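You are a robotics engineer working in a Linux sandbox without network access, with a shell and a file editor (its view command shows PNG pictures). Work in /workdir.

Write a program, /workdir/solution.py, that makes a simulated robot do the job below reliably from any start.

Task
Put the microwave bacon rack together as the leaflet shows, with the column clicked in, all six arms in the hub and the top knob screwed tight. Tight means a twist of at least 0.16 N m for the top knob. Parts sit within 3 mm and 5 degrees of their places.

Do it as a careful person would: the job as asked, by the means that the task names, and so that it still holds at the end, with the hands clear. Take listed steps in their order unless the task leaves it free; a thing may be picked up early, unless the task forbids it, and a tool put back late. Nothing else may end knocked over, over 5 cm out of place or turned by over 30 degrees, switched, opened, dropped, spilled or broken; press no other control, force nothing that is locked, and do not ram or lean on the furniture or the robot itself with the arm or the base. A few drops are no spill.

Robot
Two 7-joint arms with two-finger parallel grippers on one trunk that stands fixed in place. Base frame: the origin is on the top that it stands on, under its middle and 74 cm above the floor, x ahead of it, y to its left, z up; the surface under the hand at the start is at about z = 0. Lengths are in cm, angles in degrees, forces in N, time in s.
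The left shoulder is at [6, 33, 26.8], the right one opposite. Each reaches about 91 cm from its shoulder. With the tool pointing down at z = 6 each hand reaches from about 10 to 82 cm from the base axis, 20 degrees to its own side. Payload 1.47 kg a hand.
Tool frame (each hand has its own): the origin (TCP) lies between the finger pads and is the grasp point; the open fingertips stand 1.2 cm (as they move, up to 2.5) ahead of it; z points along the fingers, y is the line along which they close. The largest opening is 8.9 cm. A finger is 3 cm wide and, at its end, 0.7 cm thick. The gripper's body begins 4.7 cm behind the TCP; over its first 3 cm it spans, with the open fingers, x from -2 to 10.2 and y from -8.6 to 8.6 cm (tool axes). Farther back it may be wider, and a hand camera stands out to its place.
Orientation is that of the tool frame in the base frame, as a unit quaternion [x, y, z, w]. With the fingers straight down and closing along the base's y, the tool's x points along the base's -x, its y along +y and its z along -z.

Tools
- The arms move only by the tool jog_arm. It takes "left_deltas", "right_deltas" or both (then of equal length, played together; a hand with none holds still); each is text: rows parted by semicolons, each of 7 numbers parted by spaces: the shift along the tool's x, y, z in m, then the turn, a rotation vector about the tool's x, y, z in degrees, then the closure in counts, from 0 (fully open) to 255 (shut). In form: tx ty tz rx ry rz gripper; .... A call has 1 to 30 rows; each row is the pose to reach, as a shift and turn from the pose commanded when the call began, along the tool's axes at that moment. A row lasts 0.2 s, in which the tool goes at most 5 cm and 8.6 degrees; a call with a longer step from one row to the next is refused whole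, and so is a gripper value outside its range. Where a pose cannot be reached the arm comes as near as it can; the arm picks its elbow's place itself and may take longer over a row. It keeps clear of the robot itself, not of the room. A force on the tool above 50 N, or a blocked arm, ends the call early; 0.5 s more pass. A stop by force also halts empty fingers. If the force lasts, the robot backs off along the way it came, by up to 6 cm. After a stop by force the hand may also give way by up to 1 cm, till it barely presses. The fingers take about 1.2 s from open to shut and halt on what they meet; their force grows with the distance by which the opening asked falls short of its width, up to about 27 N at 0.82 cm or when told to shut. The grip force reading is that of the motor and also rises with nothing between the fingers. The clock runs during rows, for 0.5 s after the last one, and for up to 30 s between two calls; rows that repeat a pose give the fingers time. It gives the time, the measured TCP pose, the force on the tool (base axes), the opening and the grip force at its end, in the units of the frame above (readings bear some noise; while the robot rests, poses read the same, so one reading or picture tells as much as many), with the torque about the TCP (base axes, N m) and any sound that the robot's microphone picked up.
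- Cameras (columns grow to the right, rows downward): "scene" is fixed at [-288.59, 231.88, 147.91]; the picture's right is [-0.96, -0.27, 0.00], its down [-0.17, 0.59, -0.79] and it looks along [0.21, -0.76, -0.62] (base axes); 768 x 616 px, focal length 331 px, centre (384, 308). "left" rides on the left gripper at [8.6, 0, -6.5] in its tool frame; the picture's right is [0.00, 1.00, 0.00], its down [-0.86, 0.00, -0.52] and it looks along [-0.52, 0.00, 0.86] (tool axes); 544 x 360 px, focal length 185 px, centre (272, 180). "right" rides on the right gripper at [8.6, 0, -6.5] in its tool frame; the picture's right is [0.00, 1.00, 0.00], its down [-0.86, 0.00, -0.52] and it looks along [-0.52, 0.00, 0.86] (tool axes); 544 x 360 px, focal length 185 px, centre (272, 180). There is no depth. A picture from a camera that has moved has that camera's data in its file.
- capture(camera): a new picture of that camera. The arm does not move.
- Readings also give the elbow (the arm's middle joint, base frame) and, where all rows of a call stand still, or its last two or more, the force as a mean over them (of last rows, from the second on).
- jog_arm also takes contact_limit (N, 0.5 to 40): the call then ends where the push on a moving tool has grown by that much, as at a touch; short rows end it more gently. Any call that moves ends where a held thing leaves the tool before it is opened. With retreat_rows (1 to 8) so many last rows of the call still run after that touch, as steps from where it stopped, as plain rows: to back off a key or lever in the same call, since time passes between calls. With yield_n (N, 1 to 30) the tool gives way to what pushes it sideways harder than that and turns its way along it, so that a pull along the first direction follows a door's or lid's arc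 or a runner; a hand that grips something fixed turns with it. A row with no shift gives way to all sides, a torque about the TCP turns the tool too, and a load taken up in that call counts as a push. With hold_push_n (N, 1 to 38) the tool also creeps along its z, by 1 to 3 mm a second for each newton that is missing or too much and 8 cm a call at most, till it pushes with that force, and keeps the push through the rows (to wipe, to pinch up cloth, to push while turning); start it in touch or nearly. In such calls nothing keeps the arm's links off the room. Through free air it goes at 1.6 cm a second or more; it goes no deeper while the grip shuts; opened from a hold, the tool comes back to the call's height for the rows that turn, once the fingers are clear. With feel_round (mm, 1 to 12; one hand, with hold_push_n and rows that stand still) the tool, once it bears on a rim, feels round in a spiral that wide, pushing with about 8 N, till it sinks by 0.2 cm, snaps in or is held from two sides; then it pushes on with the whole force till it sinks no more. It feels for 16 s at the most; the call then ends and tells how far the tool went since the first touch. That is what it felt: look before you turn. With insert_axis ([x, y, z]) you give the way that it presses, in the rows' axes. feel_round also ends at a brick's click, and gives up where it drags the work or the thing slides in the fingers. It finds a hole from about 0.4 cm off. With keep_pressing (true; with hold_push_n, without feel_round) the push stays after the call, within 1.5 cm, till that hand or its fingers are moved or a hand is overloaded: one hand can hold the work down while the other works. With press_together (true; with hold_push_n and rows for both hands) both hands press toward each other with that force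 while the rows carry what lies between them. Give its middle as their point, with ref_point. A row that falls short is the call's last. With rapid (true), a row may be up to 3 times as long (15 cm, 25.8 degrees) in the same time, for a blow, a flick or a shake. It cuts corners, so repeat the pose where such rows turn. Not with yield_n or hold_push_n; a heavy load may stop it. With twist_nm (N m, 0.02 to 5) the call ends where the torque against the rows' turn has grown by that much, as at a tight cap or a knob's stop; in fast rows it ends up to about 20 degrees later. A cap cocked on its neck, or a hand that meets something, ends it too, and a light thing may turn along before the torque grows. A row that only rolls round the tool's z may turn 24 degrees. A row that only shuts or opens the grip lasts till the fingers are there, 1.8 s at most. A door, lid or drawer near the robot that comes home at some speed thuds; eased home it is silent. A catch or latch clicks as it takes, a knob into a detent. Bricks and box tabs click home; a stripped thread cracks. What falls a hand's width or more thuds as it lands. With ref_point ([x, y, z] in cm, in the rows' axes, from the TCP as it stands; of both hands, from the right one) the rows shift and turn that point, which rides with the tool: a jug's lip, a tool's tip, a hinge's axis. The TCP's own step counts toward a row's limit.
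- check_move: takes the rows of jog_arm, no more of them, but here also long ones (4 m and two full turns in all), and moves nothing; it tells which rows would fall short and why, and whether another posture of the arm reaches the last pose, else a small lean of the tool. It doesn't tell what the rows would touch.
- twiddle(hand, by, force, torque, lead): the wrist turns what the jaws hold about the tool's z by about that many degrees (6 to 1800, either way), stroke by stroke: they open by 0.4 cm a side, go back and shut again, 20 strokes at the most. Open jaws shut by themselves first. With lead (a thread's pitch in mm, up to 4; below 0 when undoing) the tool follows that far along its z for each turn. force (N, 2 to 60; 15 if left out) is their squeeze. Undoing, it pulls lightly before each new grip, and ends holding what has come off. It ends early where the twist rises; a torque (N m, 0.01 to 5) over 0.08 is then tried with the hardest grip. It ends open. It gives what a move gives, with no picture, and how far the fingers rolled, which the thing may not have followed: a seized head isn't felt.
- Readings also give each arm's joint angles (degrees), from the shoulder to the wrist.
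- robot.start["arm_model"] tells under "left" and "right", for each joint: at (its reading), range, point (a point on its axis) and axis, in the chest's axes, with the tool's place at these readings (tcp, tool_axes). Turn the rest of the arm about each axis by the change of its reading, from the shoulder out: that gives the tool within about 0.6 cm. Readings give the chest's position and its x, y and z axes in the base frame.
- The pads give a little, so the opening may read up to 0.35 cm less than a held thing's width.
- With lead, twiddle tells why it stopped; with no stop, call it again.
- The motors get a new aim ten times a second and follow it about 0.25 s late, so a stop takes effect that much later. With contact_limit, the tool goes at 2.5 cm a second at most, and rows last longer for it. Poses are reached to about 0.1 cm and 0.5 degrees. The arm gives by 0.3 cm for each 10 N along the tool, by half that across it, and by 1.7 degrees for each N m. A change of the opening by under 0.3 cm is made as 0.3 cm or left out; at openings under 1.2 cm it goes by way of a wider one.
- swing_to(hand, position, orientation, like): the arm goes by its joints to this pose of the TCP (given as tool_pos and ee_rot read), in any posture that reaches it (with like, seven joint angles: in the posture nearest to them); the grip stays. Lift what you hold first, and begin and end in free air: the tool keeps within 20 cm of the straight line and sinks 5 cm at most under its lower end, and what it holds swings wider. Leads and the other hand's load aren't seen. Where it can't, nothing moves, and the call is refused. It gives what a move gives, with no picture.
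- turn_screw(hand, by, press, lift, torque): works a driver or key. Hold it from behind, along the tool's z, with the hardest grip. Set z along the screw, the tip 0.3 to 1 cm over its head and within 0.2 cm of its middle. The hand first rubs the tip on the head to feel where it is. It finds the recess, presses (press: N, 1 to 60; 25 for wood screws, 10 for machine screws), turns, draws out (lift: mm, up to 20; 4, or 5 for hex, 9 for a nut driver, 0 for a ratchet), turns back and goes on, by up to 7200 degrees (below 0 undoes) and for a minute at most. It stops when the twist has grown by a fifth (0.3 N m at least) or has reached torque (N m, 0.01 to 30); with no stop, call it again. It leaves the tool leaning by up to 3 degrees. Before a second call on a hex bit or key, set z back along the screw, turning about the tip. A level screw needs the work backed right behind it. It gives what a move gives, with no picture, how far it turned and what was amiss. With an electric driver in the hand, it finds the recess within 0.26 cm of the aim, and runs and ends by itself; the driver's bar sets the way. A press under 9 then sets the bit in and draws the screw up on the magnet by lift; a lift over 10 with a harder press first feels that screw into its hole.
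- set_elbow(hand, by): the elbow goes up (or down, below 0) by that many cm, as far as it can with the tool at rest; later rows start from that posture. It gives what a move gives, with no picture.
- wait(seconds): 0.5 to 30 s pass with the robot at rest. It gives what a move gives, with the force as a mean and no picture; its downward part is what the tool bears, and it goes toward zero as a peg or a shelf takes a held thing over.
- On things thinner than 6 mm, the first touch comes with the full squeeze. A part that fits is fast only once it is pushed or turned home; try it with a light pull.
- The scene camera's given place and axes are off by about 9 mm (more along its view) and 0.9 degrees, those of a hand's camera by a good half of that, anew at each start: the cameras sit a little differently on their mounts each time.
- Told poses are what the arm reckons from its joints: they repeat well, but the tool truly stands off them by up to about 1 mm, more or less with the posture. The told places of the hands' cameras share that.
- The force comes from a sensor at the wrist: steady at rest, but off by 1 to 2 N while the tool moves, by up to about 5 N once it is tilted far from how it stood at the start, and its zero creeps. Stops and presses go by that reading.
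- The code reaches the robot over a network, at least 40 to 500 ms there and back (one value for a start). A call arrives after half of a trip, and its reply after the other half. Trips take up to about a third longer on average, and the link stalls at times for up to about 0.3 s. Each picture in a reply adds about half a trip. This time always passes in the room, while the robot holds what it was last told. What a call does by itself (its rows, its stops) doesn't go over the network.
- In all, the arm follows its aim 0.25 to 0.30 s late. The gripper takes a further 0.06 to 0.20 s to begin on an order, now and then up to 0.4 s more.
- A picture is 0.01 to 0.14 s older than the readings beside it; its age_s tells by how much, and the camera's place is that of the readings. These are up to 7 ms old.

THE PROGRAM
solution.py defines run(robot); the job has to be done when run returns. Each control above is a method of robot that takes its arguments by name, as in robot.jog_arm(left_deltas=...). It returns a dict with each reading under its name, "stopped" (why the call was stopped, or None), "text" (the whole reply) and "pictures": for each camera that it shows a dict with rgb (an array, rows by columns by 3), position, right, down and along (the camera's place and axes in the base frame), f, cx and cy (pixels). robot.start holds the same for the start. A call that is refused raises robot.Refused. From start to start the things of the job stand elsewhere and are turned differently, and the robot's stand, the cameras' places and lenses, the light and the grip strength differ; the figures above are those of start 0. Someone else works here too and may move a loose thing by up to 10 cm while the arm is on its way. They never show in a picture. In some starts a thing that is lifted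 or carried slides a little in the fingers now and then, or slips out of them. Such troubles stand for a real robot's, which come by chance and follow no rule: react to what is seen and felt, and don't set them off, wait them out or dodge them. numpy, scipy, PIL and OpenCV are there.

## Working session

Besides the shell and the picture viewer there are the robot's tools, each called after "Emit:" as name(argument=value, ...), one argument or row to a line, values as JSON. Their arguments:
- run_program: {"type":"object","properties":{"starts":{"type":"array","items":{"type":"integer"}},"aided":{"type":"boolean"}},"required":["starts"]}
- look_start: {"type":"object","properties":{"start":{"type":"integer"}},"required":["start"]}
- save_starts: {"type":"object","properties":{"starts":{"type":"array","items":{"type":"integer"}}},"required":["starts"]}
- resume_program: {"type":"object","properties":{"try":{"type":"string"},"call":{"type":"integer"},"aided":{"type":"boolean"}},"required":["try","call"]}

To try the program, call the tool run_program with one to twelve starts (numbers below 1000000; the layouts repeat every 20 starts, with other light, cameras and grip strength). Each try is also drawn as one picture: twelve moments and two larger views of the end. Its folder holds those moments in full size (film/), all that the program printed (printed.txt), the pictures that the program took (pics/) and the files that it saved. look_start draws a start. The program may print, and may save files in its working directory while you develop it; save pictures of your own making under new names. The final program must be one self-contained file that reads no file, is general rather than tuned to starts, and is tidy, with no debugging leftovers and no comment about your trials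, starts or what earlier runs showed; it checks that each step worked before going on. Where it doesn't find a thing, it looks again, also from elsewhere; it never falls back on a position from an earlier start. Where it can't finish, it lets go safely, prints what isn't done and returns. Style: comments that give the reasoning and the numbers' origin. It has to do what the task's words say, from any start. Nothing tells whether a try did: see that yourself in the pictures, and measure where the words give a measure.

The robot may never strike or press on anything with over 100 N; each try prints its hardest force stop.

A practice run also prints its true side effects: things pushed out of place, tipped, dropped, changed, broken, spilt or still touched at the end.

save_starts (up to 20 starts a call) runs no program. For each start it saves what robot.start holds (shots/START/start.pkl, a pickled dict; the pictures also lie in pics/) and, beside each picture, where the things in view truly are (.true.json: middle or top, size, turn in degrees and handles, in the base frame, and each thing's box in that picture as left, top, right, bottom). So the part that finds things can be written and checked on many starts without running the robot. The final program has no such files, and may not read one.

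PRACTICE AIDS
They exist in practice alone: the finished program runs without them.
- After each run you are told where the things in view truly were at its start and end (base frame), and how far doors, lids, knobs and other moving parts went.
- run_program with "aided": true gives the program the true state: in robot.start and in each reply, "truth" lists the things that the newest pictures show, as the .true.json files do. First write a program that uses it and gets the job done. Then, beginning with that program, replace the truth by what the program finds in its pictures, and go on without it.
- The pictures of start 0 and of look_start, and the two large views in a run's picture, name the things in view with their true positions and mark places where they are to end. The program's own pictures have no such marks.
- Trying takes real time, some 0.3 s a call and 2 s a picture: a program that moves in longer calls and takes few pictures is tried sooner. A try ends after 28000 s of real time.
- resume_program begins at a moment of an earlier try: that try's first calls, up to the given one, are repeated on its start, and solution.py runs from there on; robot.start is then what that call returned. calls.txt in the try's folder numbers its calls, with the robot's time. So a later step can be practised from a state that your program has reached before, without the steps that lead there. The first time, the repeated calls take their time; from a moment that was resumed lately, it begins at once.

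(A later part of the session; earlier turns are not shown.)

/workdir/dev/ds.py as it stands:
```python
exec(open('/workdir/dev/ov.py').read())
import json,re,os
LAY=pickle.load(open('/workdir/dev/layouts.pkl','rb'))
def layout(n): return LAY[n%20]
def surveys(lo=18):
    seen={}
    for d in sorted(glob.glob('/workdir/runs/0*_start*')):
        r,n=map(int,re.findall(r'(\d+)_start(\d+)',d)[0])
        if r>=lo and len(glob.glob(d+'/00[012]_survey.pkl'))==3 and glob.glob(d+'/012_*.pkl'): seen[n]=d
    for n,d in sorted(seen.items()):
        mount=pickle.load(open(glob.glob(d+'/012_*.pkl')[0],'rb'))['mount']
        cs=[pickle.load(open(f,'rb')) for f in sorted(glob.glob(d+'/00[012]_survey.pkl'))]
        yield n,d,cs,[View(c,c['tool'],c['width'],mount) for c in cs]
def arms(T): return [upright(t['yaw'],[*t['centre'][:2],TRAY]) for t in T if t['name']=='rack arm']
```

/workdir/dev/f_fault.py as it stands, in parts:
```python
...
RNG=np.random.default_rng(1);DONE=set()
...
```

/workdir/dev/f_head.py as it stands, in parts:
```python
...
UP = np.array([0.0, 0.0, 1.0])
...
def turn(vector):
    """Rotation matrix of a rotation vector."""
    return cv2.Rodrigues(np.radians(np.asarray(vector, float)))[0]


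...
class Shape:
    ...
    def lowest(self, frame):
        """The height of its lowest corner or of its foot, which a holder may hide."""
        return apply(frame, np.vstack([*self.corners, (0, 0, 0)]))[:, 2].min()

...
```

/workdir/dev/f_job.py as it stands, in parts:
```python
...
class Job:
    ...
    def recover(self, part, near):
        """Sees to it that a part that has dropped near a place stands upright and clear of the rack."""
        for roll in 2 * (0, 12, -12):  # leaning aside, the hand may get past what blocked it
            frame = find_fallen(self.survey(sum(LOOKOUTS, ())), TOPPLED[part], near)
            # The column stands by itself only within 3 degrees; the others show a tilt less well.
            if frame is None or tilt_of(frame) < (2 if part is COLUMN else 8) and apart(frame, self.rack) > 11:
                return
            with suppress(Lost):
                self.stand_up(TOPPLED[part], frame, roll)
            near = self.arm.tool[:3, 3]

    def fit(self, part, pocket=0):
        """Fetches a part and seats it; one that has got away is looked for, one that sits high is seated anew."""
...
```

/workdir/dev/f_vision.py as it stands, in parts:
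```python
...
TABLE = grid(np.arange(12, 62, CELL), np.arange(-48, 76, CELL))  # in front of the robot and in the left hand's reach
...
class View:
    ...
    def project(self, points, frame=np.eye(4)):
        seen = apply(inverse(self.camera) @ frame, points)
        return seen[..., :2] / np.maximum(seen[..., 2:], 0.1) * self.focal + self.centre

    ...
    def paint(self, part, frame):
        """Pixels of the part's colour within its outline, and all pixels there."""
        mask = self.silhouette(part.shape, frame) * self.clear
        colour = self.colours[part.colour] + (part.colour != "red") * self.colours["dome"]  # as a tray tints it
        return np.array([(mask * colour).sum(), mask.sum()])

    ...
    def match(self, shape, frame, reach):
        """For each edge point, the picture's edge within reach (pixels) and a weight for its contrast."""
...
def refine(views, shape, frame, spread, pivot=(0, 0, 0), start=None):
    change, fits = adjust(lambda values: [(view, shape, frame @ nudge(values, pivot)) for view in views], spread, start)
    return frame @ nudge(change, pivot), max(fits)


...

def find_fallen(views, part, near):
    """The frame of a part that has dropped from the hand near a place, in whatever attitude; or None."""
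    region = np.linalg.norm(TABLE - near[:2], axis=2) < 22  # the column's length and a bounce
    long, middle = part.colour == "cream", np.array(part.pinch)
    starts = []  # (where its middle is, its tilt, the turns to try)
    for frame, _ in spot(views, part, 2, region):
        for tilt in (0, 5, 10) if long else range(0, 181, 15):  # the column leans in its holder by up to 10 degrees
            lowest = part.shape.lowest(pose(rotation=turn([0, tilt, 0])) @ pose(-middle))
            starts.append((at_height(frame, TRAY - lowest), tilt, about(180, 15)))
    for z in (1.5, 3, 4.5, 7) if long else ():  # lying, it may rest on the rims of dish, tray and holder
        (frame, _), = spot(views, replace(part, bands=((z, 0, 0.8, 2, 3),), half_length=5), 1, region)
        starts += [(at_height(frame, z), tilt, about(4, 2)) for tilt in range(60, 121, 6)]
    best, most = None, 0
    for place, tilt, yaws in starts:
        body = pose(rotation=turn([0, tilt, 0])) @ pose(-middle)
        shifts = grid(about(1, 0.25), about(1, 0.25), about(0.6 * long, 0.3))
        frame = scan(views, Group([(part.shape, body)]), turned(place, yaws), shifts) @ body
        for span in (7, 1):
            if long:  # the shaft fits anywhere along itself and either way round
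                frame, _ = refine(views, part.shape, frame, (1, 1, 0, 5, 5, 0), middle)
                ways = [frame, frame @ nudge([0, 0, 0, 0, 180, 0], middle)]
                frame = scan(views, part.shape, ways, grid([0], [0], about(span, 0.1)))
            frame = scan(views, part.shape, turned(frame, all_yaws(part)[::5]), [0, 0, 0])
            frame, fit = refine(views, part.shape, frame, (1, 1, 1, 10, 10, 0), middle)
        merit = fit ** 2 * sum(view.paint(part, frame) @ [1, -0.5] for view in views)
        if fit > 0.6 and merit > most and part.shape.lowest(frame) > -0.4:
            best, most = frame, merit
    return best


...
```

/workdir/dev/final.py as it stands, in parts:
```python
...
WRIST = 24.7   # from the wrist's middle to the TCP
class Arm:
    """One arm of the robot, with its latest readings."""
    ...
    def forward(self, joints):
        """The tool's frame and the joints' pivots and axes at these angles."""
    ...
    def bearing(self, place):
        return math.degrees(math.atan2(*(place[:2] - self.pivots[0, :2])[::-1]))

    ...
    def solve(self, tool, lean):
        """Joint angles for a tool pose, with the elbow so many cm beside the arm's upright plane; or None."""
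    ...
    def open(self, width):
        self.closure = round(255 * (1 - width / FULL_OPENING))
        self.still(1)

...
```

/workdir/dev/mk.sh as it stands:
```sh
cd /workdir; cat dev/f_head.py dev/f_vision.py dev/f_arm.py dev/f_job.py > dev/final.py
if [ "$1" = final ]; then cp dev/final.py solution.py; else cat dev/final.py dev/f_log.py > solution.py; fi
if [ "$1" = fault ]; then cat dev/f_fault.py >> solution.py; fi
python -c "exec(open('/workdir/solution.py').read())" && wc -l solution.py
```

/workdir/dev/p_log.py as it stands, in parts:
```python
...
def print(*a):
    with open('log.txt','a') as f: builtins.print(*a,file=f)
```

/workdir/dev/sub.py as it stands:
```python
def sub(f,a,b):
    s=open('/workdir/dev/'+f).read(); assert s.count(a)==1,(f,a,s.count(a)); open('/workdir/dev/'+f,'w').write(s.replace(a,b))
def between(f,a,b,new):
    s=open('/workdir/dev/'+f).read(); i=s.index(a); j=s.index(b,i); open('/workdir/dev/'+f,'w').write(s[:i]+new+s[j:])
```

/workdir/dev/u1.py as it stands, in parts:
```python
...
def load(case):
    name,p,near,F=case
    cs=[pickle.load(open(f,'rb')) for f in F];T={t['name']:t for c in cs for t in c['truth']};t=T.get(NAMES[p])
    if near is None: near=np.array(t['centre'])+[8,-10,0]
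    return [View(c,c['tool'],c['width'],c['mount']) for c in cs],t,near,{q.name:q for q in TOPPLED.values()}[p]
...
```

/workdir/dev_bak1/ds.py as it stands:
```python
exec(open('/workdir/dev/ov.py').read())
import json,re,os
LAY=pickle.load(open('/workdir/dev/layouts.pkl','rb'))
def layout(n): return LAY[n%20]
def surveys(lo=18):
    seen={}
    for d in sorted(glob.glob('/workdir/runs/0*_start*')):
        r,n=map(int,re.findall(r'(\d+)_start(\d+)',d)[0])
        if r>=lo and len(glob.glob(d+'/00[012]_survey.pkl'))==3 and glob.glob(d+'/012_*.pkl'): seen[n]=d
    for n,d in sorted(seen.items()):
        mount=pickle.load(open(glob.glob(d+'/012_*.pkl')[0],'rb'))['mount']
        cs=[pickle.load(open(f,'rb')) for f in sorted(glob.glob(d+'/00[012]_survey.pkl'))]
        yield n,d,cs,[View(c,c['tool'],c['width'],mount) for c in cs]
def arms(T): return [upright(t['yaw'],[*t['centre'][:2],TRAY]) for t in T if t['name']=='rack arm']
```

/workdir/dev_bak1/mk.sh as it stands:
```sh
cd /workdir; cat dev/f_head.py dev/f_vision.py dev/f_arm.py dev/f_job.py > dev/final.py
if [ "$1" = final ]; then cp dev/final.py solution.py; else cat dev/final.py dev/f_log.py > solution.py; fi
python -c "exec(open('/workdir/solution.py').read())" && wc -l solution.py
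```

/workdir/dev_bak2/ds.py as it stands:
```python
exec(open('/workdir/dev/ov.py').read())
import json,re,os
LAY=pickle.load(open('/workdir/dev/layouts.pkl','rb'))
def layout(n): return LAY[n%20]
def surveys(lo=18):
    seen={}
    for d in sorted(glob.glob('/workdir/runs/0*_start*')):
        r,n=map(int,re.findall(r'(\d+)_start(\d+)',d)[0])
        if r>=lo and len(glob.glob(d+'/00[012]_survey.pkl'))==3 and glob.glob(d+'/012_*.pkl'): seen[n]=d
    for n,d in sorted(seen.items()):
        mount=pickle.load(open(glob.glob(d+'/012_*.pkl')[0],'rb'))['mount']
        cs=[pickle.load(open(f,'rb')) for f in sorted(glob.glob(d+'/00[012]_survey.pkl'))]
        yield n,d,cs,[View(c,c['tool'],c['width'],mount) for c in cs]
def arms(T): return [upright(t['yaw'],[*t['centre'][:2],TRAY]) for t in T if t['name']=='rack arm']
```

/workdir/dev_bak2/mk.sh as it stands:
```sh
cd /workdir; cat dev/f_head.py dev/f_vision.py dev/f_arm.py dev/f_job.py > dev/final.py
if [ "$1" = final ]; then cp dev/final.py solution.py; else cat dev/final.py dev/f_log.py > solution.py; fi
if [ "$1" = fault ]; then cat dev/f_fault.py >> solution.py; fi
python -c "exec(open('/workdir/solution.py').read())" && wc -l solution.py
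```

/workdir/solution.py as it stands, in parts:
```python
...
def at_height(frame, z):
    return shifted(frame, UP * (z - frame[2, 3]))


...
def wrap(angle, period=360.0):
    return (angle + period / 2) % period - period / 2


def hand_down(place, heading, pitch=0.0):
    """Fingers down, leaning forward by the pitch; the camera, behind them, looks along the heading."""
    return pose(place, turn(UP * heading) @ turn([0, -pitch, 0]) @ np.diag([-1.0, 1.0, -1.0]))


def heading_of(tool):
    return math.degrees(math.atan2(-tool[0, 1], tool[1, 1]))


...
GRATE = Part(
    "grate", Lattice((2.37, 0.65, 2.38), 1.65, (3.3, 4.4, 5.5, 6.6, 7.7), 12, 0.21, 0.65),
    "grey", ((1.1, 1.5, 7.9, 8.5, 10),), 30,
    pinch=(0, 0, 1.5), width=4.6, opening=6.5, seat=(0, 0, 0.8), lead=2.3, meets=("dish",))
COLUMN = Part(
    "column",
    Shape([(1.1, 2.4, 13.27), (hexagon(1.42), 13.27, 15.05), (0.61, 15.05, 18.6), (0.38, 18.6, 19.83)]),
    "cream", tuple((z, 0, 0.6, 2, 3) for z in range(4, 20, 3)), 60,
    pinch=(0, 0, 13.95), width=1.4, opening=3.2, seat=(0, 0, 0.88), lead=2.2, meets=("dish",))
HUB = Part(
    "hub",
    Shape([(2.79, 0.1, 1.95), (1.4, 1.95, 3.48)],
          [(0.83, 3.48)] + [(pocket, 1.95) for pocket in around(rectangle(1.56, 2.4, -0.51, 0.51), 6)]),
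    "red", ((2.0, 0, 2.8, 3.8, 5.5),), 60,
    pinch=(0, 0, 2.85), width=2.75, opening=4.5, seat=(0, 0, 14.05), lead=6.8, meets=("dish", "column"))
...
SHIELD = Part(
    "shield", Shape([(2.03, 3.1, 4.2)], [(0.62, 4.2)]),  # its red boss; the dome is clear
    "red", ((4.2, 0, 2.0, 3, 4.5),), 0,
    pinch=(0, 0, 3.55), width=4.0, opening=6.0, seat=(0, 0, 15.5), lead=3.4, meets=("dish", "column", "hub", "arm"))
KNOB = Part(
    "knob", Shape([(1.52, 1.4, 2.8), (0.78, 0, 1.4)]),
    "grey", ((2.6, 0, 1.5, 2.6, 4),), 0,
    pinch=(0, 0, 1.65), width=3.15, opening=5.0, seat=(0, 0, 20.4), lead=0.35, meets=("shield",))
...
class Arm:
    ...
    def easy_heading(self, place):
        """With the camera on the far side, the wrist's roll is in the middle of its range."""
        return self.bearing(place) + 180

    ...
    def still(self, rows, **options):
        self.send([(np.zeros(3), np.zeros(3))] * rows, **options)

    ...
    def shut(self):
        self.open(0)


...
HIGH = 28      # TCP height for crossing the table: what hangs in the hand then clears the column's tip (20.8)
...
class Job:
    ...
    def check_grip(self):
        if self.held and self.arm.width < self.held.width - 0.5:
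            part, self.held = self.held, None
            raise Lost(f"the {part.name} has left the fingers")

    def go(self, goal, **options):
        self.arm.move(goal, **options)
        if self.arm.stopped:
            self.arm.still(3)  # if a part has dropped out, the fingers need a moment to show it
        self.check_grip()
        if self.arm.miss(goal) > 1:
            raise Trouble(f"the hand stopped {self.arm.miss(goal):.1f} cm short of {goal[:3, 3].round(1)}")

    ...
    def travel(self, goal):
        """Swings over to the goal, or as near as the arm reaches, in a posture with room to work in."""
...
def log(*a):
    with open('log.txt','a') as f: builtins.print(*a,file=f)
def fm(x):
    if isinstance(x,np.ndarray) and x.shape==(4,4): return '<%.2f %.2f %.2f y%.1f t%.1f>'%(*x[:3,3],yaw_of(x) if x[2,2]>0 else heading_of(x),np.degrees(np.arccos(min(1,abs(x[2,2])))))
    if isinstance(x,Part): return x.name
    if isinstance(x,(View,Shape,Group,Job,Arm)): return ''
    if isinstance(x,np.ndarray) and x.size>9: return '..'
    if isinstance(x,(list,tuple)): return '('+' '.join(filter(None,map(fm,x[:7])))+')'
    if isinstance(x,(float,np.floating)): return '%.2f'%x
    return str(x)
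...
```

```bash
cd /workdir; python - <<'E'
exec(open('dev/sub.py').read())
sub('f_vision.py','''def find_fallen(views, part, near):
    """The frame of a part that has dropped from the hand near a place, in whatever attitude; or None."""
    region = np.linalg.norm(TABLE - near[:2], axis=2) < 22  # the column's length and a bounce
''','''def agreement(views, shape, frame):
    """The fit over all views together. A thing that is there has 0.55 or more; a print on the leaflet, under 0.4."""
    good = count = 0
    for view in views:
        points, pixels, _, weight = view.match(shape, frame, 1.2)
        good += weight @ (np.linalg.norm(view.project(points, frame) - pixels, axis=1) < 0.7)
        count += len(points)
    return good / (count + 100)


def find_fallen(views, part, places):
    """The frame of a part that has dropped from the hand near one of the places, in whatever attitude; or None."""
    region = np.min([np.linalg.norm(TABLE - place[:2], axis=2) for place in places], 0) < 22  # a column and a bounce
''')
sub('f_vision.py','''    best, most = None, 0
    for place, tilt, yaws in starts:''','''    best, most = None, 0.47
    for place, tilt, yaws in starts:''')
sub('f_vision.py','''            frame, fit = refine(views, part.shape, frame, (1, 1, 1, 10, 10, 0), middle)
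        merit = fit ** 2 * sum(view.paint(part, frame) @ [1, -0.5] for view in views)
        if fit > 0.6 and merit > most and part.shape.lowest(frame) > -0.4:
            best, most = frame, merit
''','''            frame, _ = refine(views, part.shape, frame, (1, 1, 1, 10, 10, 0), middle)
        fit = agreement(views, part.shape, frame)
        if fit > most and part.shape.lowest(frame) > -0.4:
            best, most = frame, fit
''')
sub('f_job.py','''        for roll in 2 * (0, 12, -12):''','''        places = [near]
        for roll in 2 * (0, 12, -12):''')
sub('f_job.py','TOPPLED[part], near)','TOPPLED[part], places)')
sub('f_job.py','''            near = self.arm.tool[:3, 3]

''','''            places.append(self.arm.tool[:3, 3])

''')
E
sh dev/mk.sh; for f in $(grep -l "left the tool\|has left the fingers" runs/0[12]*_start*/log.txt runs/03[0-2]_start*/log.txt); do d=$(dirname $f); grep -q FAULT $f && continue; echo "== $d $(grep -m1 -B12 'left the tool\|has left the fingers' $f | grep 'take (\|line_up (\|lower (' | tail -1 | cut -c1-100)"; grep -m1 'left the tool\|has left the fingers' $f | cut -c1-80; done; head -c 1500 runs/032_start79/calls.txt
```

```text
1458 solution.py
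== runs/026_start42  take (hub <30.51 39.68 0.45 y-30.0 t0.0>)  -> None <30.58 39.70 5.15 y-164.5 t0.4> F[-0.1  0.1  0.4
   TEXT stopped in row 5 (left hand): the held thing left the tool; the commande
== runs/027_start57  take (hub <25.51 33.39 0.45 y-25.7 t0.0>)  -> None <25.88 33.34 5.44 y-178.9 t9.1> F[ 0.1 -0.4  0.1
   TEXT stopped in row 7 (left hand): the held thing left the tool; the commande
== runs/027_start59  take (shield <26.65 -5.25 0.45 y0.0 t0.0>)  -> None <26.70 -5.29 5.90 y118.4 t0.3> F[-0.1  0.6  0.7
   TEXT stopped in row 6 (left hand): the held thing left the tool; the commande
== runs/028_start56  take (hub <30.52 44.72 0.45 y30.2 t0.0>)  -> None <30.37 44.62 5.15 y-154.5 t0.4> F[0.  0.2 0.4] T-
   TEXT stopped in row 5 (left hand): the held thing left the tool; the commande
== runs/028_start68  take (hub <25.46 39.68 0.45 y-29.9 t0.0>)  -> None <25.64 39.77 5.42 y-161.3 t6.9> F[ 0.1 -0.4  0.7
   TEXT stopped in row 5 (left hand): the held thing left the tool; the commande
== runs/031_start71  take (grate <31.22 53.37 0.45 y-0.3 t0.0>)  -> None <31.29 53.33 3.84 y-141.2 t1.8> F[0.3 0.3 0.6] 
   TEXT stopped in row 7 (left hand): the held thing left the tool; the commande
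== runs/031_start73  take (column <40.35 37.61 0.45 y-29.1 t0.0>)  -> None <40.23 37.61 16.26 y176.7 t0.3> F[ 0.1 -0.2 -
   TEXT stopped in row 4 (left hand): the held thing left the tool; the commande
== runs/032_start79  take (grate <31.89 52.47 0.45 y-4.1 t0.0>)  -> None <31.88 52.43 3.93 y-143.0 t2.9> F[-0.3 -0.5  0.
   TEXT stopped in row 5 (left hand): the held thing left the tool; the commande
== runs/032_start89  take (grate <30.34 51.95 0.45 y-1.0 t0.0>)  -> None <30.25 51.82 3.90 y-142.0 t0.1> F[-0.5  0.  -0.
   TEXT stopped in row 5 (left hand): the held thing left the tool; the commande
1 2.0 s swing_to
2 4.5 s swing_to
3 8.8 s swing_to
4 10.0 s jog_arm
5 10.3 s capture
6 12.4 s swing_to
7 13.6 s jog_arm
8 13.8 s capture
9 17.0 s swing_to
10 18.2 s jog_arm
11 18.4 s capture
12 23.6 s swing_to
13 24.8 s jog_arm
14 25.0 s capture
15 26.8 s jog_arm
16 27.1 s capture
17 28.9 s jog_arm
18 34.6 s swing_to
19 35.8 s jog_arm
20 36.0 s capture
21 37.8 s jog_arm
22 38.1 s capture
23 42.2 s jog_arm
24 42.5 s capture
25 51.9 s jog_arm
26 55.0 s swing_to
27 56.2 s jog_arm
28 57.8 s jog_arm
29 58.0 s capture
30 60.7 s jog_arm
31 61.0 s capture
32 64.2 s jog_arm
33 65.5 s jog_arm
34 66.7 s jog_arm
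35 67.9 s jog_arm
36 69.1 s jog_arm
37 71.3 s jog_arm
38 71.7 s capture
39 73.7 s jog_arm
40 75.2 s jog_arm
41 77.2 s jog_arm
42 78.6 s jog_arm
43 81.1 s swing_to
44 82.4 s jog_arm
45 82.7 s capture
46 85.2 s swing_to
47 86.4 s jog_arm
48 86.7 s capture
49 90.4 s swing_to
50 91.7 s jog_arm
51 91.9 s capture
52 94.3 s swing_to
53 95.5 s jog_arm
54 95.7 s capture
55 97.9 s swing_to
56 99.1 s jog_arm
57 99.4 s capture
58 102.8 s swing_to
59 104.0 s jog_arm
60 104.2 s capture
61 109.6 s swing_to
62 110.8 s jog_arm
63 111.9 s jog_arm
64 112.1 s capture
65 114.6 s jog_arm
66 115.0 s capture
67 118.2 s jog_arm
68 119.5 s jog_arm
69 120.7 s jog_arm
70 121.9 s jog_arm
71 123.2 s jog_arm
72 125.3 s jog_arm
73 125.6 s capture
74 128.1 s jog_arm
75 130.7 s swing_to
76 131.9 s jog_arm
77 132.2 s capture
78 134.7 s jog_arm
79 134.9 s capture
80 136.7 s jog_arm
81 137.9 s jog_arm
82 139.2 s jog
```

```bash
cd /workdir; cat > dev/f_drop2.py <<'E'


_old=Job.line_up;_done=set();RNG=[None]
def _truth(robot,name):
    r=robot.capture(camera='left').get('truth') or []
    r=r+(robot.capture(camera='scene').get('truth') or [])
    s=[(t['centre'],t['tilt']) for t in r if name in t['name'] and 'tray' not in t['name']][:1];log('TRUTH',s);print(name,s,end='; ')
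def _line_up(self,part,pocket):
    arm=self.arm
    if RNG[0] is None: RNG[0]=np.random.default_rng(int(abs(self.robot.start['pictures']['left']['rgb'].astype(float).sum()))%100000)
    rng=RNG[0]
    if part not in _done and part in DROP:
        _done.add(part);p=arm.tool[:3,3].copy()
        if ROUTE:
            f=rng.uniform(0.2,0.9);q=p+f*(self.rack[:3,3]-p);q[2]=HIGH
            self.travel(hand_down(q,heading_of(arm.tool)+f*wrap(arm.easy_heading(q)-heading_of(arm.tool))))
        else:
            self.go(at_height(arm.tool,min(HIGH,p[2]+rng.uniform(12,24))))
        log('DROP at',fm(arm.tool),'rack',fm(self.rack))
        arm.open(part.opening);arm.still(8);arm.shut();_truth(self.robot,part.name);self.check_grip()
    return _old(self,part,pocket)
Job.line_up=_line_up
DROP=(GRATE,COLUMN,HUB,SHIELD,KNOB);ROUTE=0
E
sh dev/mk.sh; cat dev/f_drop2.py >> solution.py
```

```text
1458 solution.py
```

Emit:
run_program(
  starts=[3,6,8,9,10,11,12,13],
  aided=true,
)

```text
start 3: the program ran to its end; ended at 1476 s after 826 calls; force stops 0; side effects: none; picture: runs/036_start3/film.png
truly, at the start (base frame, cm): drip dish middle [31.5, 20.4, 1.5], turned -82.0 degrees; round grate middle [30.5, 53.4, 1.6], turned -91.0 degrees; rack hub middle [24.7, 39.5, 2.2], turned -91.0 degrees; rack arm middle [38.2, -17.7, 2.1], turned -82.0 degrees; rack arm middle [34.2, -18.3, 2.1], turned -82.0 degrees; rack arm middle [30.3, -18.9, 2.1], turned -82.0 degrees; rack arm middle [26.3, -19.5, 2.1], turned -82.0 degrees; splatter shield middle [26.2, -5.0, 2.5], turned -82.0 degrees; rack column middle [35.2, 38.6, 10.4], turned -91.0 degrees; bacon rack leaflet middle [54.9, 23.5, 13.3], turned -87.0 degrees; second bacon rack tray middle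 [26.9, -9.6, 1.0], turned -82.0 degrees; first bacon rack tray middle [26.8, 48.3, 1.3], turned -91.0 degrees
truly, at the end (base frame, cm): drip dish middle [31.6, 20.4, 1.5], turned -83.0 degrees; round grate middle [31.6, 20.5, 2.0], turned -172.0 degrees; rack hub middle [31.7, 20.3, 15.8], turned -142.0 degrees; rack arm middle [36.2, 18.5, 16.0], turned -22.0 degrees; rack arm middle [35.6, 23.4, 16.0], turned 38.0 degrees; rack arm middle [32.4, 15.5, 16.0], turned -82.0 degrees; rack arm middle [31.0, 25.2, 16.0], turned 98.0 degrees; rack arm middle [27.1, 22.2, 16.0], turned 158.0 degrees; rack arm middle [27.8, 17.3, 16.0], turned -142.0 degrees; splatter shield middle [31.7, 20.3, 17.6], turned -47.0 degrees; rack column middle [31.6, 20.4, 10.8], turned 158.0 degrees; top knob middle [31.6, 20.4, 21.1], turned -129.0 degrees; bacon rack leaflet middle [54.9, 23.5, 13.3], turned -87.0 degrees; first bacon rack tray middle [26.9, 48.3, 1.3], turned -90.0 degrees; second bacon rack tray middle [26.9, -9.6, 1.0], turned -82.0 degrees
grate [([30.5, 53.5, 1.6], 0)]; column [([35.2, 38.6, 10.4], 0)]; hub [([24.8, 39.5, 2.2], 0)]; shield [([26.3, -5.0, 2.5], 0)]; knob [([23.5, 44.8, 1.8], 180)]; The rack is together and the knob is tight.
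VERDICT gra 0.10/0.0/t0 col 0.00/0.0/t0 hub 0.14/0.0/t0 shi 0.14/0.0/t0 kno 0.00/0.0/t0 | 6 arms off 0.21 tilt 3 | hub yaw [1.0]

start 6: the program ran to its end; ended at 1155 s after 735 calls; force stops 0; side effects: bacon grate was dropped, not set down; bacon shield was dropped, not set down; bacon column was dropped, not set down; picture: runs/036_start6/film.png
truly, at the start (base frame, cm): drip dish middle [36.6, 22.9, 1.5], turned 170.0 degrees; round grate middle [36.6, 55.3, 1.6], turned -91.0 degrees; rack hub middle [30.8, 41.4, 2.1], turned -91.0 degrees; rack arm middle [40.6, -16.1, 2.1], turned -82.0 degrees; rack arm middle [36.7, -16.7, 2.1], turned -82.0 degrees; rack arm middle [32.7, -17.2, 2.1], turned -82.0 degrees; rack arm middle [28.7, -17.8, 2.1], turned -82.0 degrees; rack arm middle [24.8, -18.4, 2.1], turned -82.0 degrees; rack arm middle [20.8, -19.0, 2.1], turned -82.0 degrees; splatter shield middle [28.6, -3.4, 2.5], turned -82.0 degrees; rack column middle [41.3, 40.5, 10.4], turned -91.0 degrees; top knob middle [23.7, 48.3, 1.8], turned -91.0 degrees; second bacon rack tray middle [29.3, -7.9, 1.0], turned -82.0 degrees; bacon rack leaflet middle [60.9, 30.4, 13.3], turned -91.0 degrees
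truly, at the end (base frame, cm): drip dish middle [36.7, 22.8, 1.5], turned 170.0 degrees; round grate middle [36.8, 22.8, 2.0], turned -160.0 degrees; rack hub middle [36.8, 22.8, 15.8], turned -131.0 degrees; rack arm middle [38.4, 18.2, 16.0], turned -71.0 degrees; rack arm middle [31.9, 23.7, 16.0], turned 169.0 degrees; rack arm middle [33.5, 19.1, 16.0], turned -131.0 degrees; rack arm middle [40.0, 26.5, 16.0], turned 49.0 degrees; rack arm middle [41.6, 21.9, 16.0], turned -11.0 degrees; rack arm middle [35.2, 27.5, 16.0], turned 109.0 degrees; splatter shield middle [36.8, 22.8, 17.6], turned -44.0 degrees; rack column middle [36.7, 22.8, 10.8], turned -131.0 degrees; top knob middle [36.7, 22.8, 21.1], turned -171.0 degrees; bacon rack leaflet middle [60.9, 30.4, 13.3], turned -91.0 degrees; first bacon rack tray middle [32.9, 50.1, 1.3], turned -91.0 degrees; second bacon rack tray middle [29.3, -7.9, 1.0], turned -82.0 degrees
grate [([36.7, 55.2, 1.6], 0)]; column [([41.2, 40.5, 10.4], 0)]; hub [([30.8, 41.3, 2.1], 0)]; shield [([28.6, -3.4, 2.5], 0)]; knob [([24.2, 47.0, 1.8], 0)]; The rack is together and the knob is tight.
VERDICT gra 0.10/0.0/t0 col 0.00/0.0/t0 hub 0.10/0.0/t0 shi 0.10/0.0/t0 kno 0.00/0.0/t0 | 6 arms off 0.20 tilt 3 | hub yaw [-1.0]

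start 8: the program ran to its end; ended at 1351 s after 755 calls; force stops 0; side effects: bacon grate was dropped, not set down; bacon column was dropped, not set down; bacon shield was dropped, not set down; picture: runs/036_start8/film.png
truly, at the start (base frame, cm): drip dish middle [30.0, 22.7, 1.5], turned -90.0 degrees; round grate middle [31.1, 53.7, 1.7], turned -90.0 degrees; rack hub middle [25.5, 39.7, 2.2], turned -90.0 degrees; rack arm middle [38.7, -20.4, 2.1], turned -82.0 degrees; rack arm middle [34.7, -20.9, 2.1], turned -82.0 degrees; rack arm middle [30.8, -21.4, 2.1], turned -82.0 degrees; rack arm middle [26.8, -22.0, 2.1], turned -82.0 degrees; splatter shield middle [26.9, -7.5, 2.5], turned -82.0 degrees; rack column middle [36.0, 39.0, 10.4], turned -90.0 degrees; bacon rack leaflet middle [56.0, 23.2, 13.3], turned -92.0 degrees; second bacon rack tray middle [27.5, -12.1, 1.0], turned -82.0 degrees; first bacon rack tray middle [27.5, 48.5, 1.3], turned -90.0 degrees
truly, at the end (base frame, cm): drip dish middle [30.1, 22.7, 1.5], turned -90.0 degrees; round grate middle [30.1, 22.6, 2.0], turned -151.0 degrees; rack hub middle [30.1, 22.7, 15.8], turned -149.0 degrees; rack arm middle [34.4, 20.2, 16.0], turned -29.0 degrees; rack arm middle [25.8, 20.2, 16.0], turned -149.0 degrees; rack arm middle [30.0, 27.6, 16.0], turned 91.0 degrees; rack arm middle [34.3, 25.2, 16.0], turned 31.0 degrees; rack arm middle [25.8, 25.1, 16.0], turned 151.0 degrees; rack arm middle [30.1, 17.7, 16.0], turned -89.0 degrees; splatter shield middle [30.0, 22.7, 17.6], turned -46.0 degrees; rack column middle [30.1, 22.7, 10.8], turned -90.0 degrees; top knob middle [30.1, 22.7, 21.1], turned 169.0 degrees; bacon rack leaflet middle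 [56.0, 23.2, 13.3], turned -92.0 degrees; first bacon rack tray middle [27.3, 48.4, 1.3], turned -90.0 degrees
grate [([31.0, 53.8, 1.7], 0)]; column [([35.9, 38.9, 10.4], 0)]; hub [([30.3, 38.4, 2.2], 0)]; shield [([27.0, -7.4, 2.5], 0)]; knob [([18.2, 46.4, 1.8], 0)]; The rack is together and the knob is tight.
VERDICT gra 0.10/0.0/t0 col 0.00/0.0/t0 hub 0.00/0.0/t0 shi 0.10/0.0/t0 kno 0.00/0.0/t0 | 6 arms off 0.10 tilt 3 | hub yaw [1.0]

start 9: the program ran to its end; ended at 752 s after 359 calls; force stops 0; side effects: none; picture: runs/036_start9/film.png
truly, at the start (base frame, cm): drip dish middle [28.2, 19.2, 1.5], turned 0.0 degrees; round grate middle [30.3, 52.0, 1.6], turned -91.0 degrees; rack hub middle [24.4, 38.1, 2.2], turned -91.0 degrees; rack arm middle [38.2, -20.9, 2.1], turned -94.0 degrees; rack arm middle [34.2, -20.6, 2.1], turned -94.0 degrees; rack arm middle [30.2, -20.4, 2.1], turned -94.0 degrees; rack arm middle [26.2, -20.2, 2.1], turned -94.0 degrees; splatter shield middle [29.1, -6.0, 2.5], turned -94.0 degrees; rack column middle [34.9, 37.2, 10.4], turned -91.0 degrees; bacon rack leaflet middle [55.3, 22.2, 13.3], turned -86.0 degrees; second bacon rack tray middle [28.8, -10.6, 1.0], turned -94.0 degrees; first bacon rack tray middle [26.6, 46.8, 1.3], turned -91.0 degrees
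truly, at the end (base frame, cm): drip dish middle [28.4, 18.9, 1.5], turned 5.0 degrees; round grate middle [28.3, 19.0, 2.0], turned -176.0 degrees; rack hub middle [24.7, 38.6, 2.2], turned -90.0 degrees; rack arm middle [38.2, -20.9, 2.1], turned -94.0 degrees; rack arm middle [34.2, -20.6, 2.1], turned -94.0 degrees; rack arm middle [30.2, -20.4, 2.1], turned -94.0 degrees; rack arm middle [26.2, -20.2, 2.1], turned -94.0 degrees; rack arm middle [22.2, -19.9, 2.1], turned -94.0 degrees; rack arm middle [18.2, -19.7, 2.1], turned -94.0 degrees; splatter shield middle [29.1, -6.0, 2.5], turned -94.0 degrees; rack column middle [35.7, 26.1, 1.3], turned -163.0 degrees; second bacon rack tray middle [28.8, -10.6, 1.0], turned -94.0 degrees
grate [([30.3, 51.8, 1.6], 0)]; column [([35.8, 25.8, 1.4], 95)]; Stopped: no column is to be seen standing on the table. Not done: the column, the hub, arm 1, arm 2, arm 3, arm 4, arm 5, arm 6, centring the hub, the shield, the knob, tightening the knob.
VERDICT gra 0.14/0.0/t0 col 10.25/-9.5/t95 hub 20.04/-13.6/t0 shi 24.91/-15.1/t0 | 6 arms off 39.80 tilt 0 | hub yaw [25.0]

start 10: the program ran to its end; ended at 1262 s after 810 calls; force stops 0; side effects: none; picture: runs/036_start10/film.png
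truly, at the start (base frame, cm): drip dish middle [23.6, 21.2, 1.5], turned -8.0 degrees; round grate middle [31.1, 53.7, 1.7], turned -90.0 degrees; rack hub middle [25.5, 39.7, 2.2], turned -90.0 degrees; rack arm middle [36.5, -20.5, 2.1], turned -96.0 degrees; rack arm middle [32.5, -20.0, 2.1], turned -96.0 degrees; rack arm middle [28.6, -19.6, 2.1], turned -96.0 degrees; rack arm middle [24.6, -19.2, 2.1], turned -96.0 degrees; rack arm middle [20.6, -18.8, 2.1], turned -96.0 degrees; rack arm middle [16.6, -18.3, 2.1], turned -96.0 degrees; splatter shield middle [28.1, -5.2, 2.5], turned -96.0 degrees; rack column middle [36.0, 39.0, 10.4], turned -90.0 degrees; bacon rack leaflet middle [54.6, 20.8, 13.3], turned -91.0 degrees; second bacon rack tray middle [27.6, -9.8, 1.0], turned -96.0 degrees
truly, at the end (base frame, cm): drip dish middle [23.7, 21.2, 1.5], turned -8.0 degrees; round grate middle [23.7, 21.2, 2.0], turned -158.0 degrees; rack hub middle [23.7, 21.2, 15.8], turned -130.0 degrees; rack arm middle [18.9, 22.0, 16.0], turned 170.0 degrees; rack arm middle [28.6, 20.4, 16.0], turned -10.0 degrees; rack arm middle [25.4, 16.6, 16.0], turned -70.0 degrees; rack arm middle [22.0, 25.8, 16.0], turned 110.0 degrees; rack arm middle [20.6, 17.4, 16.0], turned -130.0 degrees; rack arm middle [26.9, 25.0, 16.0], turned 50.0 degrees; splatter shield middle [23.7, 21.2, 17.6], turned -70.0 degrees; rack column middle [23.7, 21.2, 10.8], turned -129.0 degrees; top knob middle [23.7, 21.2, 21.1], turned 150.0 degrees; bacon rack leaflet middle [54.6, 20.8, 13.3], turned -91.0 degrees; first bacon rack tray middle [27.5, 48.4, 1.3], turned -90.0 degrees; second bacon rack tray middle [27.6, -9.8, 1.0], turned -96.0 degrees
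grate [([31.1, 53.7, 1.7], 0)]; column [([36.1, 39.0, 10.4], 0)]; hub [([25.5, 39.8, 2.2], 0)]; shield [([27.8, -5.1, 2.5], 0)]; knob [([20.2, 44.6, 2.0], 90)]; The rack is together and the knob is tight.
VERDICT gra 0.00/0.0/t0 col 0.00/0.0/t0 hub 0.00/0.0/t0 shi 0.00/0.0/t0 kno 0.00/0.0/t0 | 6 arms off 0.19 tilt 3 | hub yaw [-2.0]

start 11: the program ran to its end; ended at 1080 s after 756 calls; force stops 0; side effects: bacon grate was dropped, not set down; bacon column was dropped, not set down; bacon shield was dropped, not set down; picture: runs/036_start11/film.png
truly, at the start (base frame, cm): drip dish middle [23.6, 18.5, 1.5], turned -104.0 degrees; round grate middle [31.3, 53.3, 1.6], turned -90.0 degrees; rack hub middle [25.6, 39.3, 2.2], turned -90.0 degrees; rack arm middle [37.0, -23.9, 2.1], turned -92.0 degrees; rack arm middle [33.0, -23.8, 2.1], turned -92.0 degrees; rack arm middle [29.0, -23.7, 2.1], turned -92.0 degrees; rack arm middle [25.0, -23.5, 2.1], turned -92.0 degrees; splatter shield middle [27.5, -9.3, 2.5], turned -92.0 degrees; rack column middle [36.1, 38.5, 10.4], turned -90.0 degrees; second bacon rack tray middle [27.4, -13.9, 1.0], turned -92.0 degrees; bacon rack leaflet middle [54.6, 23.7, 13.3], turned -89.0 degrees
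truly, at the end (base frame, cm): drip dish middle [23.7, 18.4, 1.5], turned -104.0 degrees; round grate middle [23.7, 18.3, 2.0], turned -165.0 degrees; rack hub middle [23.6, 18.4, 15.8], turned -163.0 degrees; rack arm middle [20.0, 21.8, 16.0], turned 137.0 degrees; rack arm middle [27.2, 15.0, 16.0], turned -43.0 degrees; rack arm middle [22.5, 13.6, 16.0], turned -103.0 degrees; rack arm middle [24.8, 23.2, 16.0], turned 77.0 degrees; rack arm middle [28.4, 19.8, 16.0], turned 17.0 degrees; rack arm middle [18.9, 17.0, 16.0], turned -163.0 degrees; splatter shield middle [23.7, 18.4, 17.6], turned -71.0 degrees; rack column middle [23.7, 18.4, 10.8], turned -104.0 degrees; top knob middle [23.7, 18.4, 21.1], turned 153.0 degrees; bacon rack leaflet middle [54.6, 23.7, 13.3], turned -89.0 degrees; first bacon rack tray middle [27.6, 48.1, 1.3], turned -90.0 degrees; second bacon rack tray middle [27.4, -13.9, 1.0], turned -92.0 degrees
grate [([31.3, 53.3, 1.6], 0)]; column [([36.1, 38.5, 10.4], 0)]; hub [([25.6, 39.3, 2.2], 0)]; shield [([27.6, -9.3, 2.5], 0)]; knob [([18.4, 46.1, 1.8], 0)]; The rack is together and the knob is tight.
VERDICT gra 0.10/0.0/t0 col 0.00/0.0/t0 hub 0.10/0.0/t0 shi 0.00/0.0/t0 kno 0.00/0.0/t0 | 6 arms off 0.18 tilt 3 | hub yaw [1.0]

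start 12: the program ran to its end; ended at 505 s after 317 calls; force stops 0; side effects: none; picture: runs/036_start12/film.png
truly, at the start (base frame, cm): drip dish middle [23.8, 18.9, 1.5], turned 162.0 degrees; round grate middle [29.9, 53.1, 1.6], turned -87.0 degrees; rack hub middle [25.1, 38.8, 2.2], turned -87.0 degrees; rack arm middle [37.5, -19.7, 2.1], turned -80.0 degrees; rack arm middle [33.6, -20.4, 2.1], turned -80.0 degrees; rack arm middle [29.6, -21.1, 2.1], turned -80.0 degrees; rack arm middle [25.7, -21.8, 2.1], turned -80.0 degrees; rack arm middle [21.8, -22.4, 2.1], turned -80.0 degrees; splatter shield middle [25.2, -7.3, 2.5], turned -80.0 degrees; rack column middle [35.7, 38.7, 10.4], turned -87.0 degrees; top knob middle [17.5, 45.2, 1.8], turned -87.0 degrees; bacon rack leaflet middle [53.8, 21.3, 13.3], turned -91.0 degrees; second bacon rack tray middle [26.0, -11.9, 1.0], turned -80.0 degrees
truly, at the end (base frame, cm): drip dish middle [23.8, 18.9, 1.5], turned 162.0 degrees; rack arm middle [33.6, -20.4, 2.1], turned -80.0 degrees; rack arm middle [29.6, -21.1, 2.1], turned -80.0 degrees; rack arm middle [25.7, -21.8, 2.1], turned -80.0 degrees; rack arm middle [21.8, -22.4, 2.1], turned -80.0 degrees; rack arm middle [17.8, -23.1, 2.1], turned -80.0 degrees; splatter shield middle [25.2, -7.3, 2.5], turned -80.0 degrees; second bacon rack tray middle [26.0, -11.9, 1.0], turned -80.0 degrees
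grate [([29.9, 53.2, 1.6], 0)]; column [([35.7, 38.7, 10.4], 0)]; hub [([25.1, 38.7, 2.2], 0)]; Stopped: the hand stopped 4.1 cm short of [ 17.6 -21.8   5.1]. Not done: arm 2, arm 3, arm 4, arm 5, arm 6, centring the hub, the shield, the knob, tightening the knob.
VERDICT hub 0.00/0.0/t0 shi 26.24/-15.1/t0 | 6 arms off 40.33 tilt 3 | hub yaw [-1.0]

start 13: the program ran to its end; ended at 1467 s after 808 calls; force stops 0; side effects: none; picture: runs/036_start13/film.png
truly, at the start (base frame, cm): drip dish middle [37.6, 19.6, 1.5], turned -87.0 degrees; round grate middle [35.8, 52.6, 1.6], turned -92.0 degrees; rack hub middle [29.8, 38.7, 2.2], turned -92.0 degrees; rack arm middle [42.0, -20.7, 2.1], turned -91.0 degrees; rack arm middle [38.0, -20.6, 2.1], turned -91.0 degrees; rack arm middle [34.0, -20.6, 2.1], turned -91.0 degrees; rack arm middle [30.0, -20.5, 2.1], turned -91.0 degrees; rack arm middle [26.0, -20.5, 2.1], turned -91.0 degrees; rack arm middle [22.0, -20.4, 2.1], turned -91.0 degrees; splatter shield middle [32.2, -6.2, 2.5], turned -91.0 degrees; rack column middle [40.3, 37.7, 10.4], turned -92.0 degrees; top knob middle [22.8, 45.7, 1.8], turned -92.0 degrees; second bacon rack tray middle [32.1, -10.8, 1.0], turned -91.0 degrees; bacon rack leaflet middle [60.8, 20.0, 13.3], turned -87.0 degrees
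truly, at the end (base frame, cm): drip dish middle [37.7, 19.6, 1.5], turned -87.0 degrees; round grate middle [37.7, 19.5, 2.0], turned -147.0 degrees; rack hub middle [37.7, 19.6, 15.8], turned -147.0 degrees; rack arm middle [37.5, 24.5, 16.0], turned 93.0 degrees; rack arm middle [33.3, 21.8, 16.0], turned 153.0 degrees; rack arm middle [42.1, 17.4, 16.0], turned -27.0 degrees; rack arm middle [38.0, 14.7, 16.0], turned -87.0 degrees; rack arm middle [41.9, 22.3, 16.0], turned 33.0 degrees; rack arm middle [33.6, 16.9, 16.0], turned -147.0 degrees; splatter shield middle [37.7, 19.6, 17.6], turned -60.0 degrees; top knob middle [37.7, 19.6, 21.1], turned -27.0 degrees; bacon rack leaflet middle [60.8, 20.0, 13.3], turned -87.0 degrees; first bacon rack tray middle [32.0, 47.4, 1.3], turned -91.0 degrees; second bacon rack tray middle [32.1, -10.8, 1.0], turned -91.0 degrees
grate [([36.0, 52.4, 1.6], 0)]; column [([40.3, 37.7, 10.4], 0)]; hub [([29.9, 38.7, 2.2], 0)]; shield [([32.2, -6.2, 2.5], 0)]; knob [([21.5, 47.0, 1.9], 72)]; The rack is together and the knob is tight.
VERDICT gra 0.10/0.0/t0 col 0.00/0.0/t0 hub 0.00/0.0/t0 shi 0.00/0.0/t0 kno 0.00/0.0/t0 | 6 arms off 0.10 tilt 3 | hub yaw [0.0]
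```

```bash
cd /workdir; grep -v "^ *pic" runs/036_start12/log.txt | cut -c1-220 | tail -32; echo; grep -v "^ *measure\|in_hand\|^ *pic" runs/036_start9/log.txt | cut -c1-200 | sed -n '/fit (column/,$p'; tail -12 runs/036_start12/calls.txt
```

```text
 line_up (hub 0)  -> <24.17 18.72 18.96 y156.0 t7.9> <24.18 18.71 26.07 y156.1 t8.1> F[ 0.4  0.  -0.8] T0.01 w2.72 
 lower (<24.17 18.72 18.96 y156.0 t7.9>)  -> 0.03 <24.17 18.74 18.99 y156.1 t8.1> F[-0.2  0.9 -0.1] T0.02 w2.72 STOP
  measure <23.92 18.80 0.00 y41.8 t0.0> moved 0.04 -0.0 fit 0.89
 inspect (hub 0)  -> (<23.87 18.82 14.11 y42.3 t0.0> 0.06) twist 0.0
>fit (arm 0)
  measure <37.54 -19.81 0.45 y-80.4 t0.0> moved 0.04 0.2 fit 0.98
  measure <37.53 -19.81 0.45 y-80.3 t0.0> moved 0.00 0.0 fit 0.95
  measure <37.53 -19.81 0.45 y-80.3 t0.0> moved 0.00 -0.0 fit 0.95
  measure <37.43 -19.19 0.45 y99.7 t0.0> moved 0.63 0.1 fit 0.81
  measure <37.53 -19.90 0.45 y-80.3 t0.0> moved 0.09 -0.0 fit 0.95
 take (arm <37.50 -19.82 0.45 y-80.6 t0.0>)  -> None <37.27 -18.45 4.81 y-80.3 t0.2> F[ 0.6  0.2 -0.8] T0.01 w0.99 
  in_hand (arm <-1.41 0.01 4.31 y0.0 t0.2>)  -> <-1.41 0.01 4.33 y0.0 t0.2> 
  measure <23.91 18.85 0.00 y42.0 t0.0> moved 0.05 0.2 fit 0.84
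  in_hand (arm <-1.41 0.01 4.31 y0.0 t0.2>)  -> <-1.41 0.01 4.33 y0.0 t0.2> 
  measure <23.93 18.88 0.00 y41.7 t0.0> moved 0.03 -0.2 fit 0.88
 line_up (arm 0)  -> <26.51 21.22 18.76 y42.4 t0.2> <26.55 21.27 22.16 y42.5 t0.3> F[ 1.   0.2 -0.7] T0.01 w0.99 
 lower (<26.51 21.22 18.76 y42.4 t0.2>)  -> -0.05 <26.56 21.23 18.71 y42.5 t0.3> F[0.3 0.3 0.1] T0.00 w0.99 STOP
  measure <23.90 18.85 0.00 y40.5 t0.0> moved 0.05 -1.3 fit 0.79
 inspect (arm 0)  -> (<27.59 22.01 14.24 y41.0 t3.0> -0.01) twist -0.8
>fit (arm 3)
   DIP 2.0 [  51.  -51.  -13.  144.  -10.   87. -155.] [132.  37. -76.  86.  36.  85. 154.]
   DIP 2.9 [ 94. -24. -25. 127. -10.  75.  -7.] [132.  37. -76.  86.  36.  85. 154.]
   DIP 2.0 [112.  -4. -38. 111.  -3.  72.  71.] [132.  37. -76.  86.  36.  85. 154.]
  measure <17.81 -23.19 0.45 y-80.5 t0.0> moved 0.03 0.7 fit 0.99
  measure <17.84 -23.16 0.45 y-80.2 t0.0> moved 0.04 0.3 fit 0.98
  measure <17.84 -23.16 0.45 y-80.2 t0.0> moved 0.00 -0.0 fit 0.98
  measure <17.83 -23.09 0.45 y99.7 t0.0> moved 0.08 -0.0 fit 0.92
   TEXT stopped in row 1 (left hand): the arm was blocked (arm near the robot's body); the commanded pose is now the measured one
 !take Trouble('the hand stopped 4.1 cm short of [ 17.6 -21.8   5.1]')
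!fit Trouble('the hand stopped 4.1 cm short of [ 17.6 -21.8   5.1]')
>withdraw ()
VERDICT hub 0.00/0.0/t0 shi 26.24/-15.1/t0 | 6 arms off 40.33 tilt 3 | hub yaw [-1.0]

>fit (column)
  square_up ()  -> None <34.92 37.16 16.36 y177.4 t0.4> F[-0.4 -0.3  0.5] T-0.01 w1.41 
 take (column <34.97 37.13 0.45 y28.6 t0.0>)  -> None <34.92 37.16 16.36 y177.4 t0.4> F[-0.4 -0.3  0.5] T-0.01 w1.41 
DROP at <34.97 37.06 27.97 y177.4 t0.4> rack <28.20 19.14 0.00 y-0.2 t0.0>
   TEXT heard: thud
TRUTH [([35.8, 25.8, 1.4], 95)]
 inspect (column 0)  -> (None None) twist 0.0
 inspect (column 0)  -> (None None) twist 0.0
 inspect (column 0)  -> (None None) twist 0.0
 >recover (column [34.97 37.07 27.96])
  find_fallen (() column ([34.97 37.07 27.96]))  -> <28.87 33.07 2.39 y135.8 t85.0> 
  >stand_up (column <28.87 33.07 2.39 y135.8 t85.0> 0)
  !stand_up Lost('the fingers did not close on the column')
  find_fallen (() column ([34.97 37.07 27.96] [36.87 24.52  4.4 ]))  -> <28.87 33.09 2.44 y130.6 t85.0> 
  >stand_up (column <28.87 33.09 2.44 y130.6 t85.0> 12)
  !stand_up Lost('the fingers did not close on the column')
  find_fallen (() column ([34.97 37.07 27.96] [36.87 24.52  4.4 ] [36.6  24.31  5.2 ]))  -> <28.87 33.06 2.42 y130.7 t85.0> 
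  >stand_up (column <28.87 33.06 2.42 y130.7 t85.0> -12)
  !stand_up Lost('the fingers did not close on the column')
  find_fallen (() column ([34.97 37.07 27.96] [36.87 24.52  4.4 ] [36.6  24.31  5.2 ] [36.79 24.85  3.44]))  -> <29.54 33.92 2.46 y129.4 t84.8> 
  >stand_up (column <29.54 33.92 2.46 y129.4 t84.8> 0)
  !stand_up Lost('the fingers did not close on the column')
  find_fallen (() column ([34.97 37.07 27.96] [36.87 24.52  4.4 ] [36.6  24.31  5.2 ] [36.79 24.85  3.44] [36.52 24.73  3.97]))  -> <29.54 33.95 2.48 y130.0 t84.5> 
  >stand_up (column <29.54 33.95 2.48 y130.0 t84.5> 12)
  !stand_up Lost('the fingers did not close on the column')
  find_fallen (() column ([34.97 37.07 27.96] [36.87 24.52  4.4 ] [36.6  24.31  5.2 ] [36.79 24.85  3.44] [36.52 24.73  3.97] [36.38 24.63  4.75]))  -> <29.54 33.90 2.41 y123.1 t84.7> 
  >stand_up (column <29.54 33.90 2.41 y123.1 t84.7> -12)
  !stand_up Lost('the fingers did not close on the column')
 >search (column ())
  find (() column 1)  -> () 
  find (() column 1)  -> () 
  find (() column 1)  -> () 
  find (() column 1)  -> () 
 !search Trouble('no column is to be seen standing on the table')
!fit Trouble('no column is to be seen standing on the table')
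>withdraw ()
VERDICT gra 0.14/0.0/t0 col 10.25/-9.5/t95 hub 20.04/-13.6/t0 shi 24.91/-15.1/t0 | 6 arms off 39.80 tilt 0 | hub yaw [25.0]
306 489.8 s swing_to
307 492.2 s swing_to
308 493.9 s swing_to
309 495.6 s swing_to
310 496.7 s jog_arm
311 497.6 s jog_arm
312 497.7 s capture
313 499.8 s jog_arm
314 500.0 s capture
315 501.4 s jog_arm
316 502.7 s jog_arm
317 504.5 s jog_arm
```

```bash
cd /workdir; ls shots | head -3; cat > dev/u5.py <<'E'
exec(open('/workdir/dev/ds.py').read())
class R: start=pickle.load(open('/workdir/shots/12/start.pkl','rb'))
A=Arm(R,'left');print(A.limits.T,A.pivots[:4])
rows=[]
for d in sorted(glob.glob('/workdir/runs/02[6-9]_start*')+glob.glob('/workdir/runs/03[0-26]_start*')):
    for f in sorted(glob.glob(d+'/*_take.pkl')+glob.glob(d+'/*_approach.pkl')):
        c=pickle.load(open(f,'rb'))
        if c['tool'][1,3]>0 or c['tool'][2,3]>12: continue
        now,piv,ax=A.forward(c['joints']);b=A.bearing(c['tool'][:3,3]-WRIST*c['tool'][:3,2]);lean=(piv[3]-piv[0])@turn(UP*b)[:,1]
        rows.append((lean,f.split('runs/')[1],c['tool'][:3,3].round(1),round(heading_of(c['tool'])),c['joints'].round(),piv[3].round(1),piv[5].round(1)))
rows.sort(key=lambda r:r[0])
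for r in rows[:24]+rows[-8:]: print('%.1f'%r[0],*r[1:])
print(len(rows))
for h in (-80.5,):
  for z in (28,5):
    tool=hand_down([17.6,-21.8,z],h)
    for lean in (0,4,-4,8,-8,12,-12,16,-16,20,-20):
        j=A.solve(tool,lean)
        print(z,lean,None if j is None else (j.round(),np.minimum(j-A.limits[:,0],A.limits[:,1]-j).round(),A.forward(j)[1][3].round(1)))
E
python dev/u5.py
```

```text
0
1
10
[[-175. -116. -175.   -3. -175.  -95. -175.]
 [ 175.  118.  175.  181.  175.  178.  175.]] [[ 5.99 33.01 26.8 ]
 [ 5.99 33.01 26.8 ]
 [-0.72 45.4  52.49]
 [ 3.15 42.72 54.8 ]]Traceback (most recent call last):
  File "/workdir/dev/u5.py", line 9, in <module>
    now,piv,ax=A.forward(c['joints']);b=A.bearing(c['tool'][:3,3]-WRIST*c['tool'][:3,2]);lean=(piv[3]-piv[0])@turn(UP*b)[:,1]
                         ~^^^^^^^^^^
KeyError: 'joints'
```

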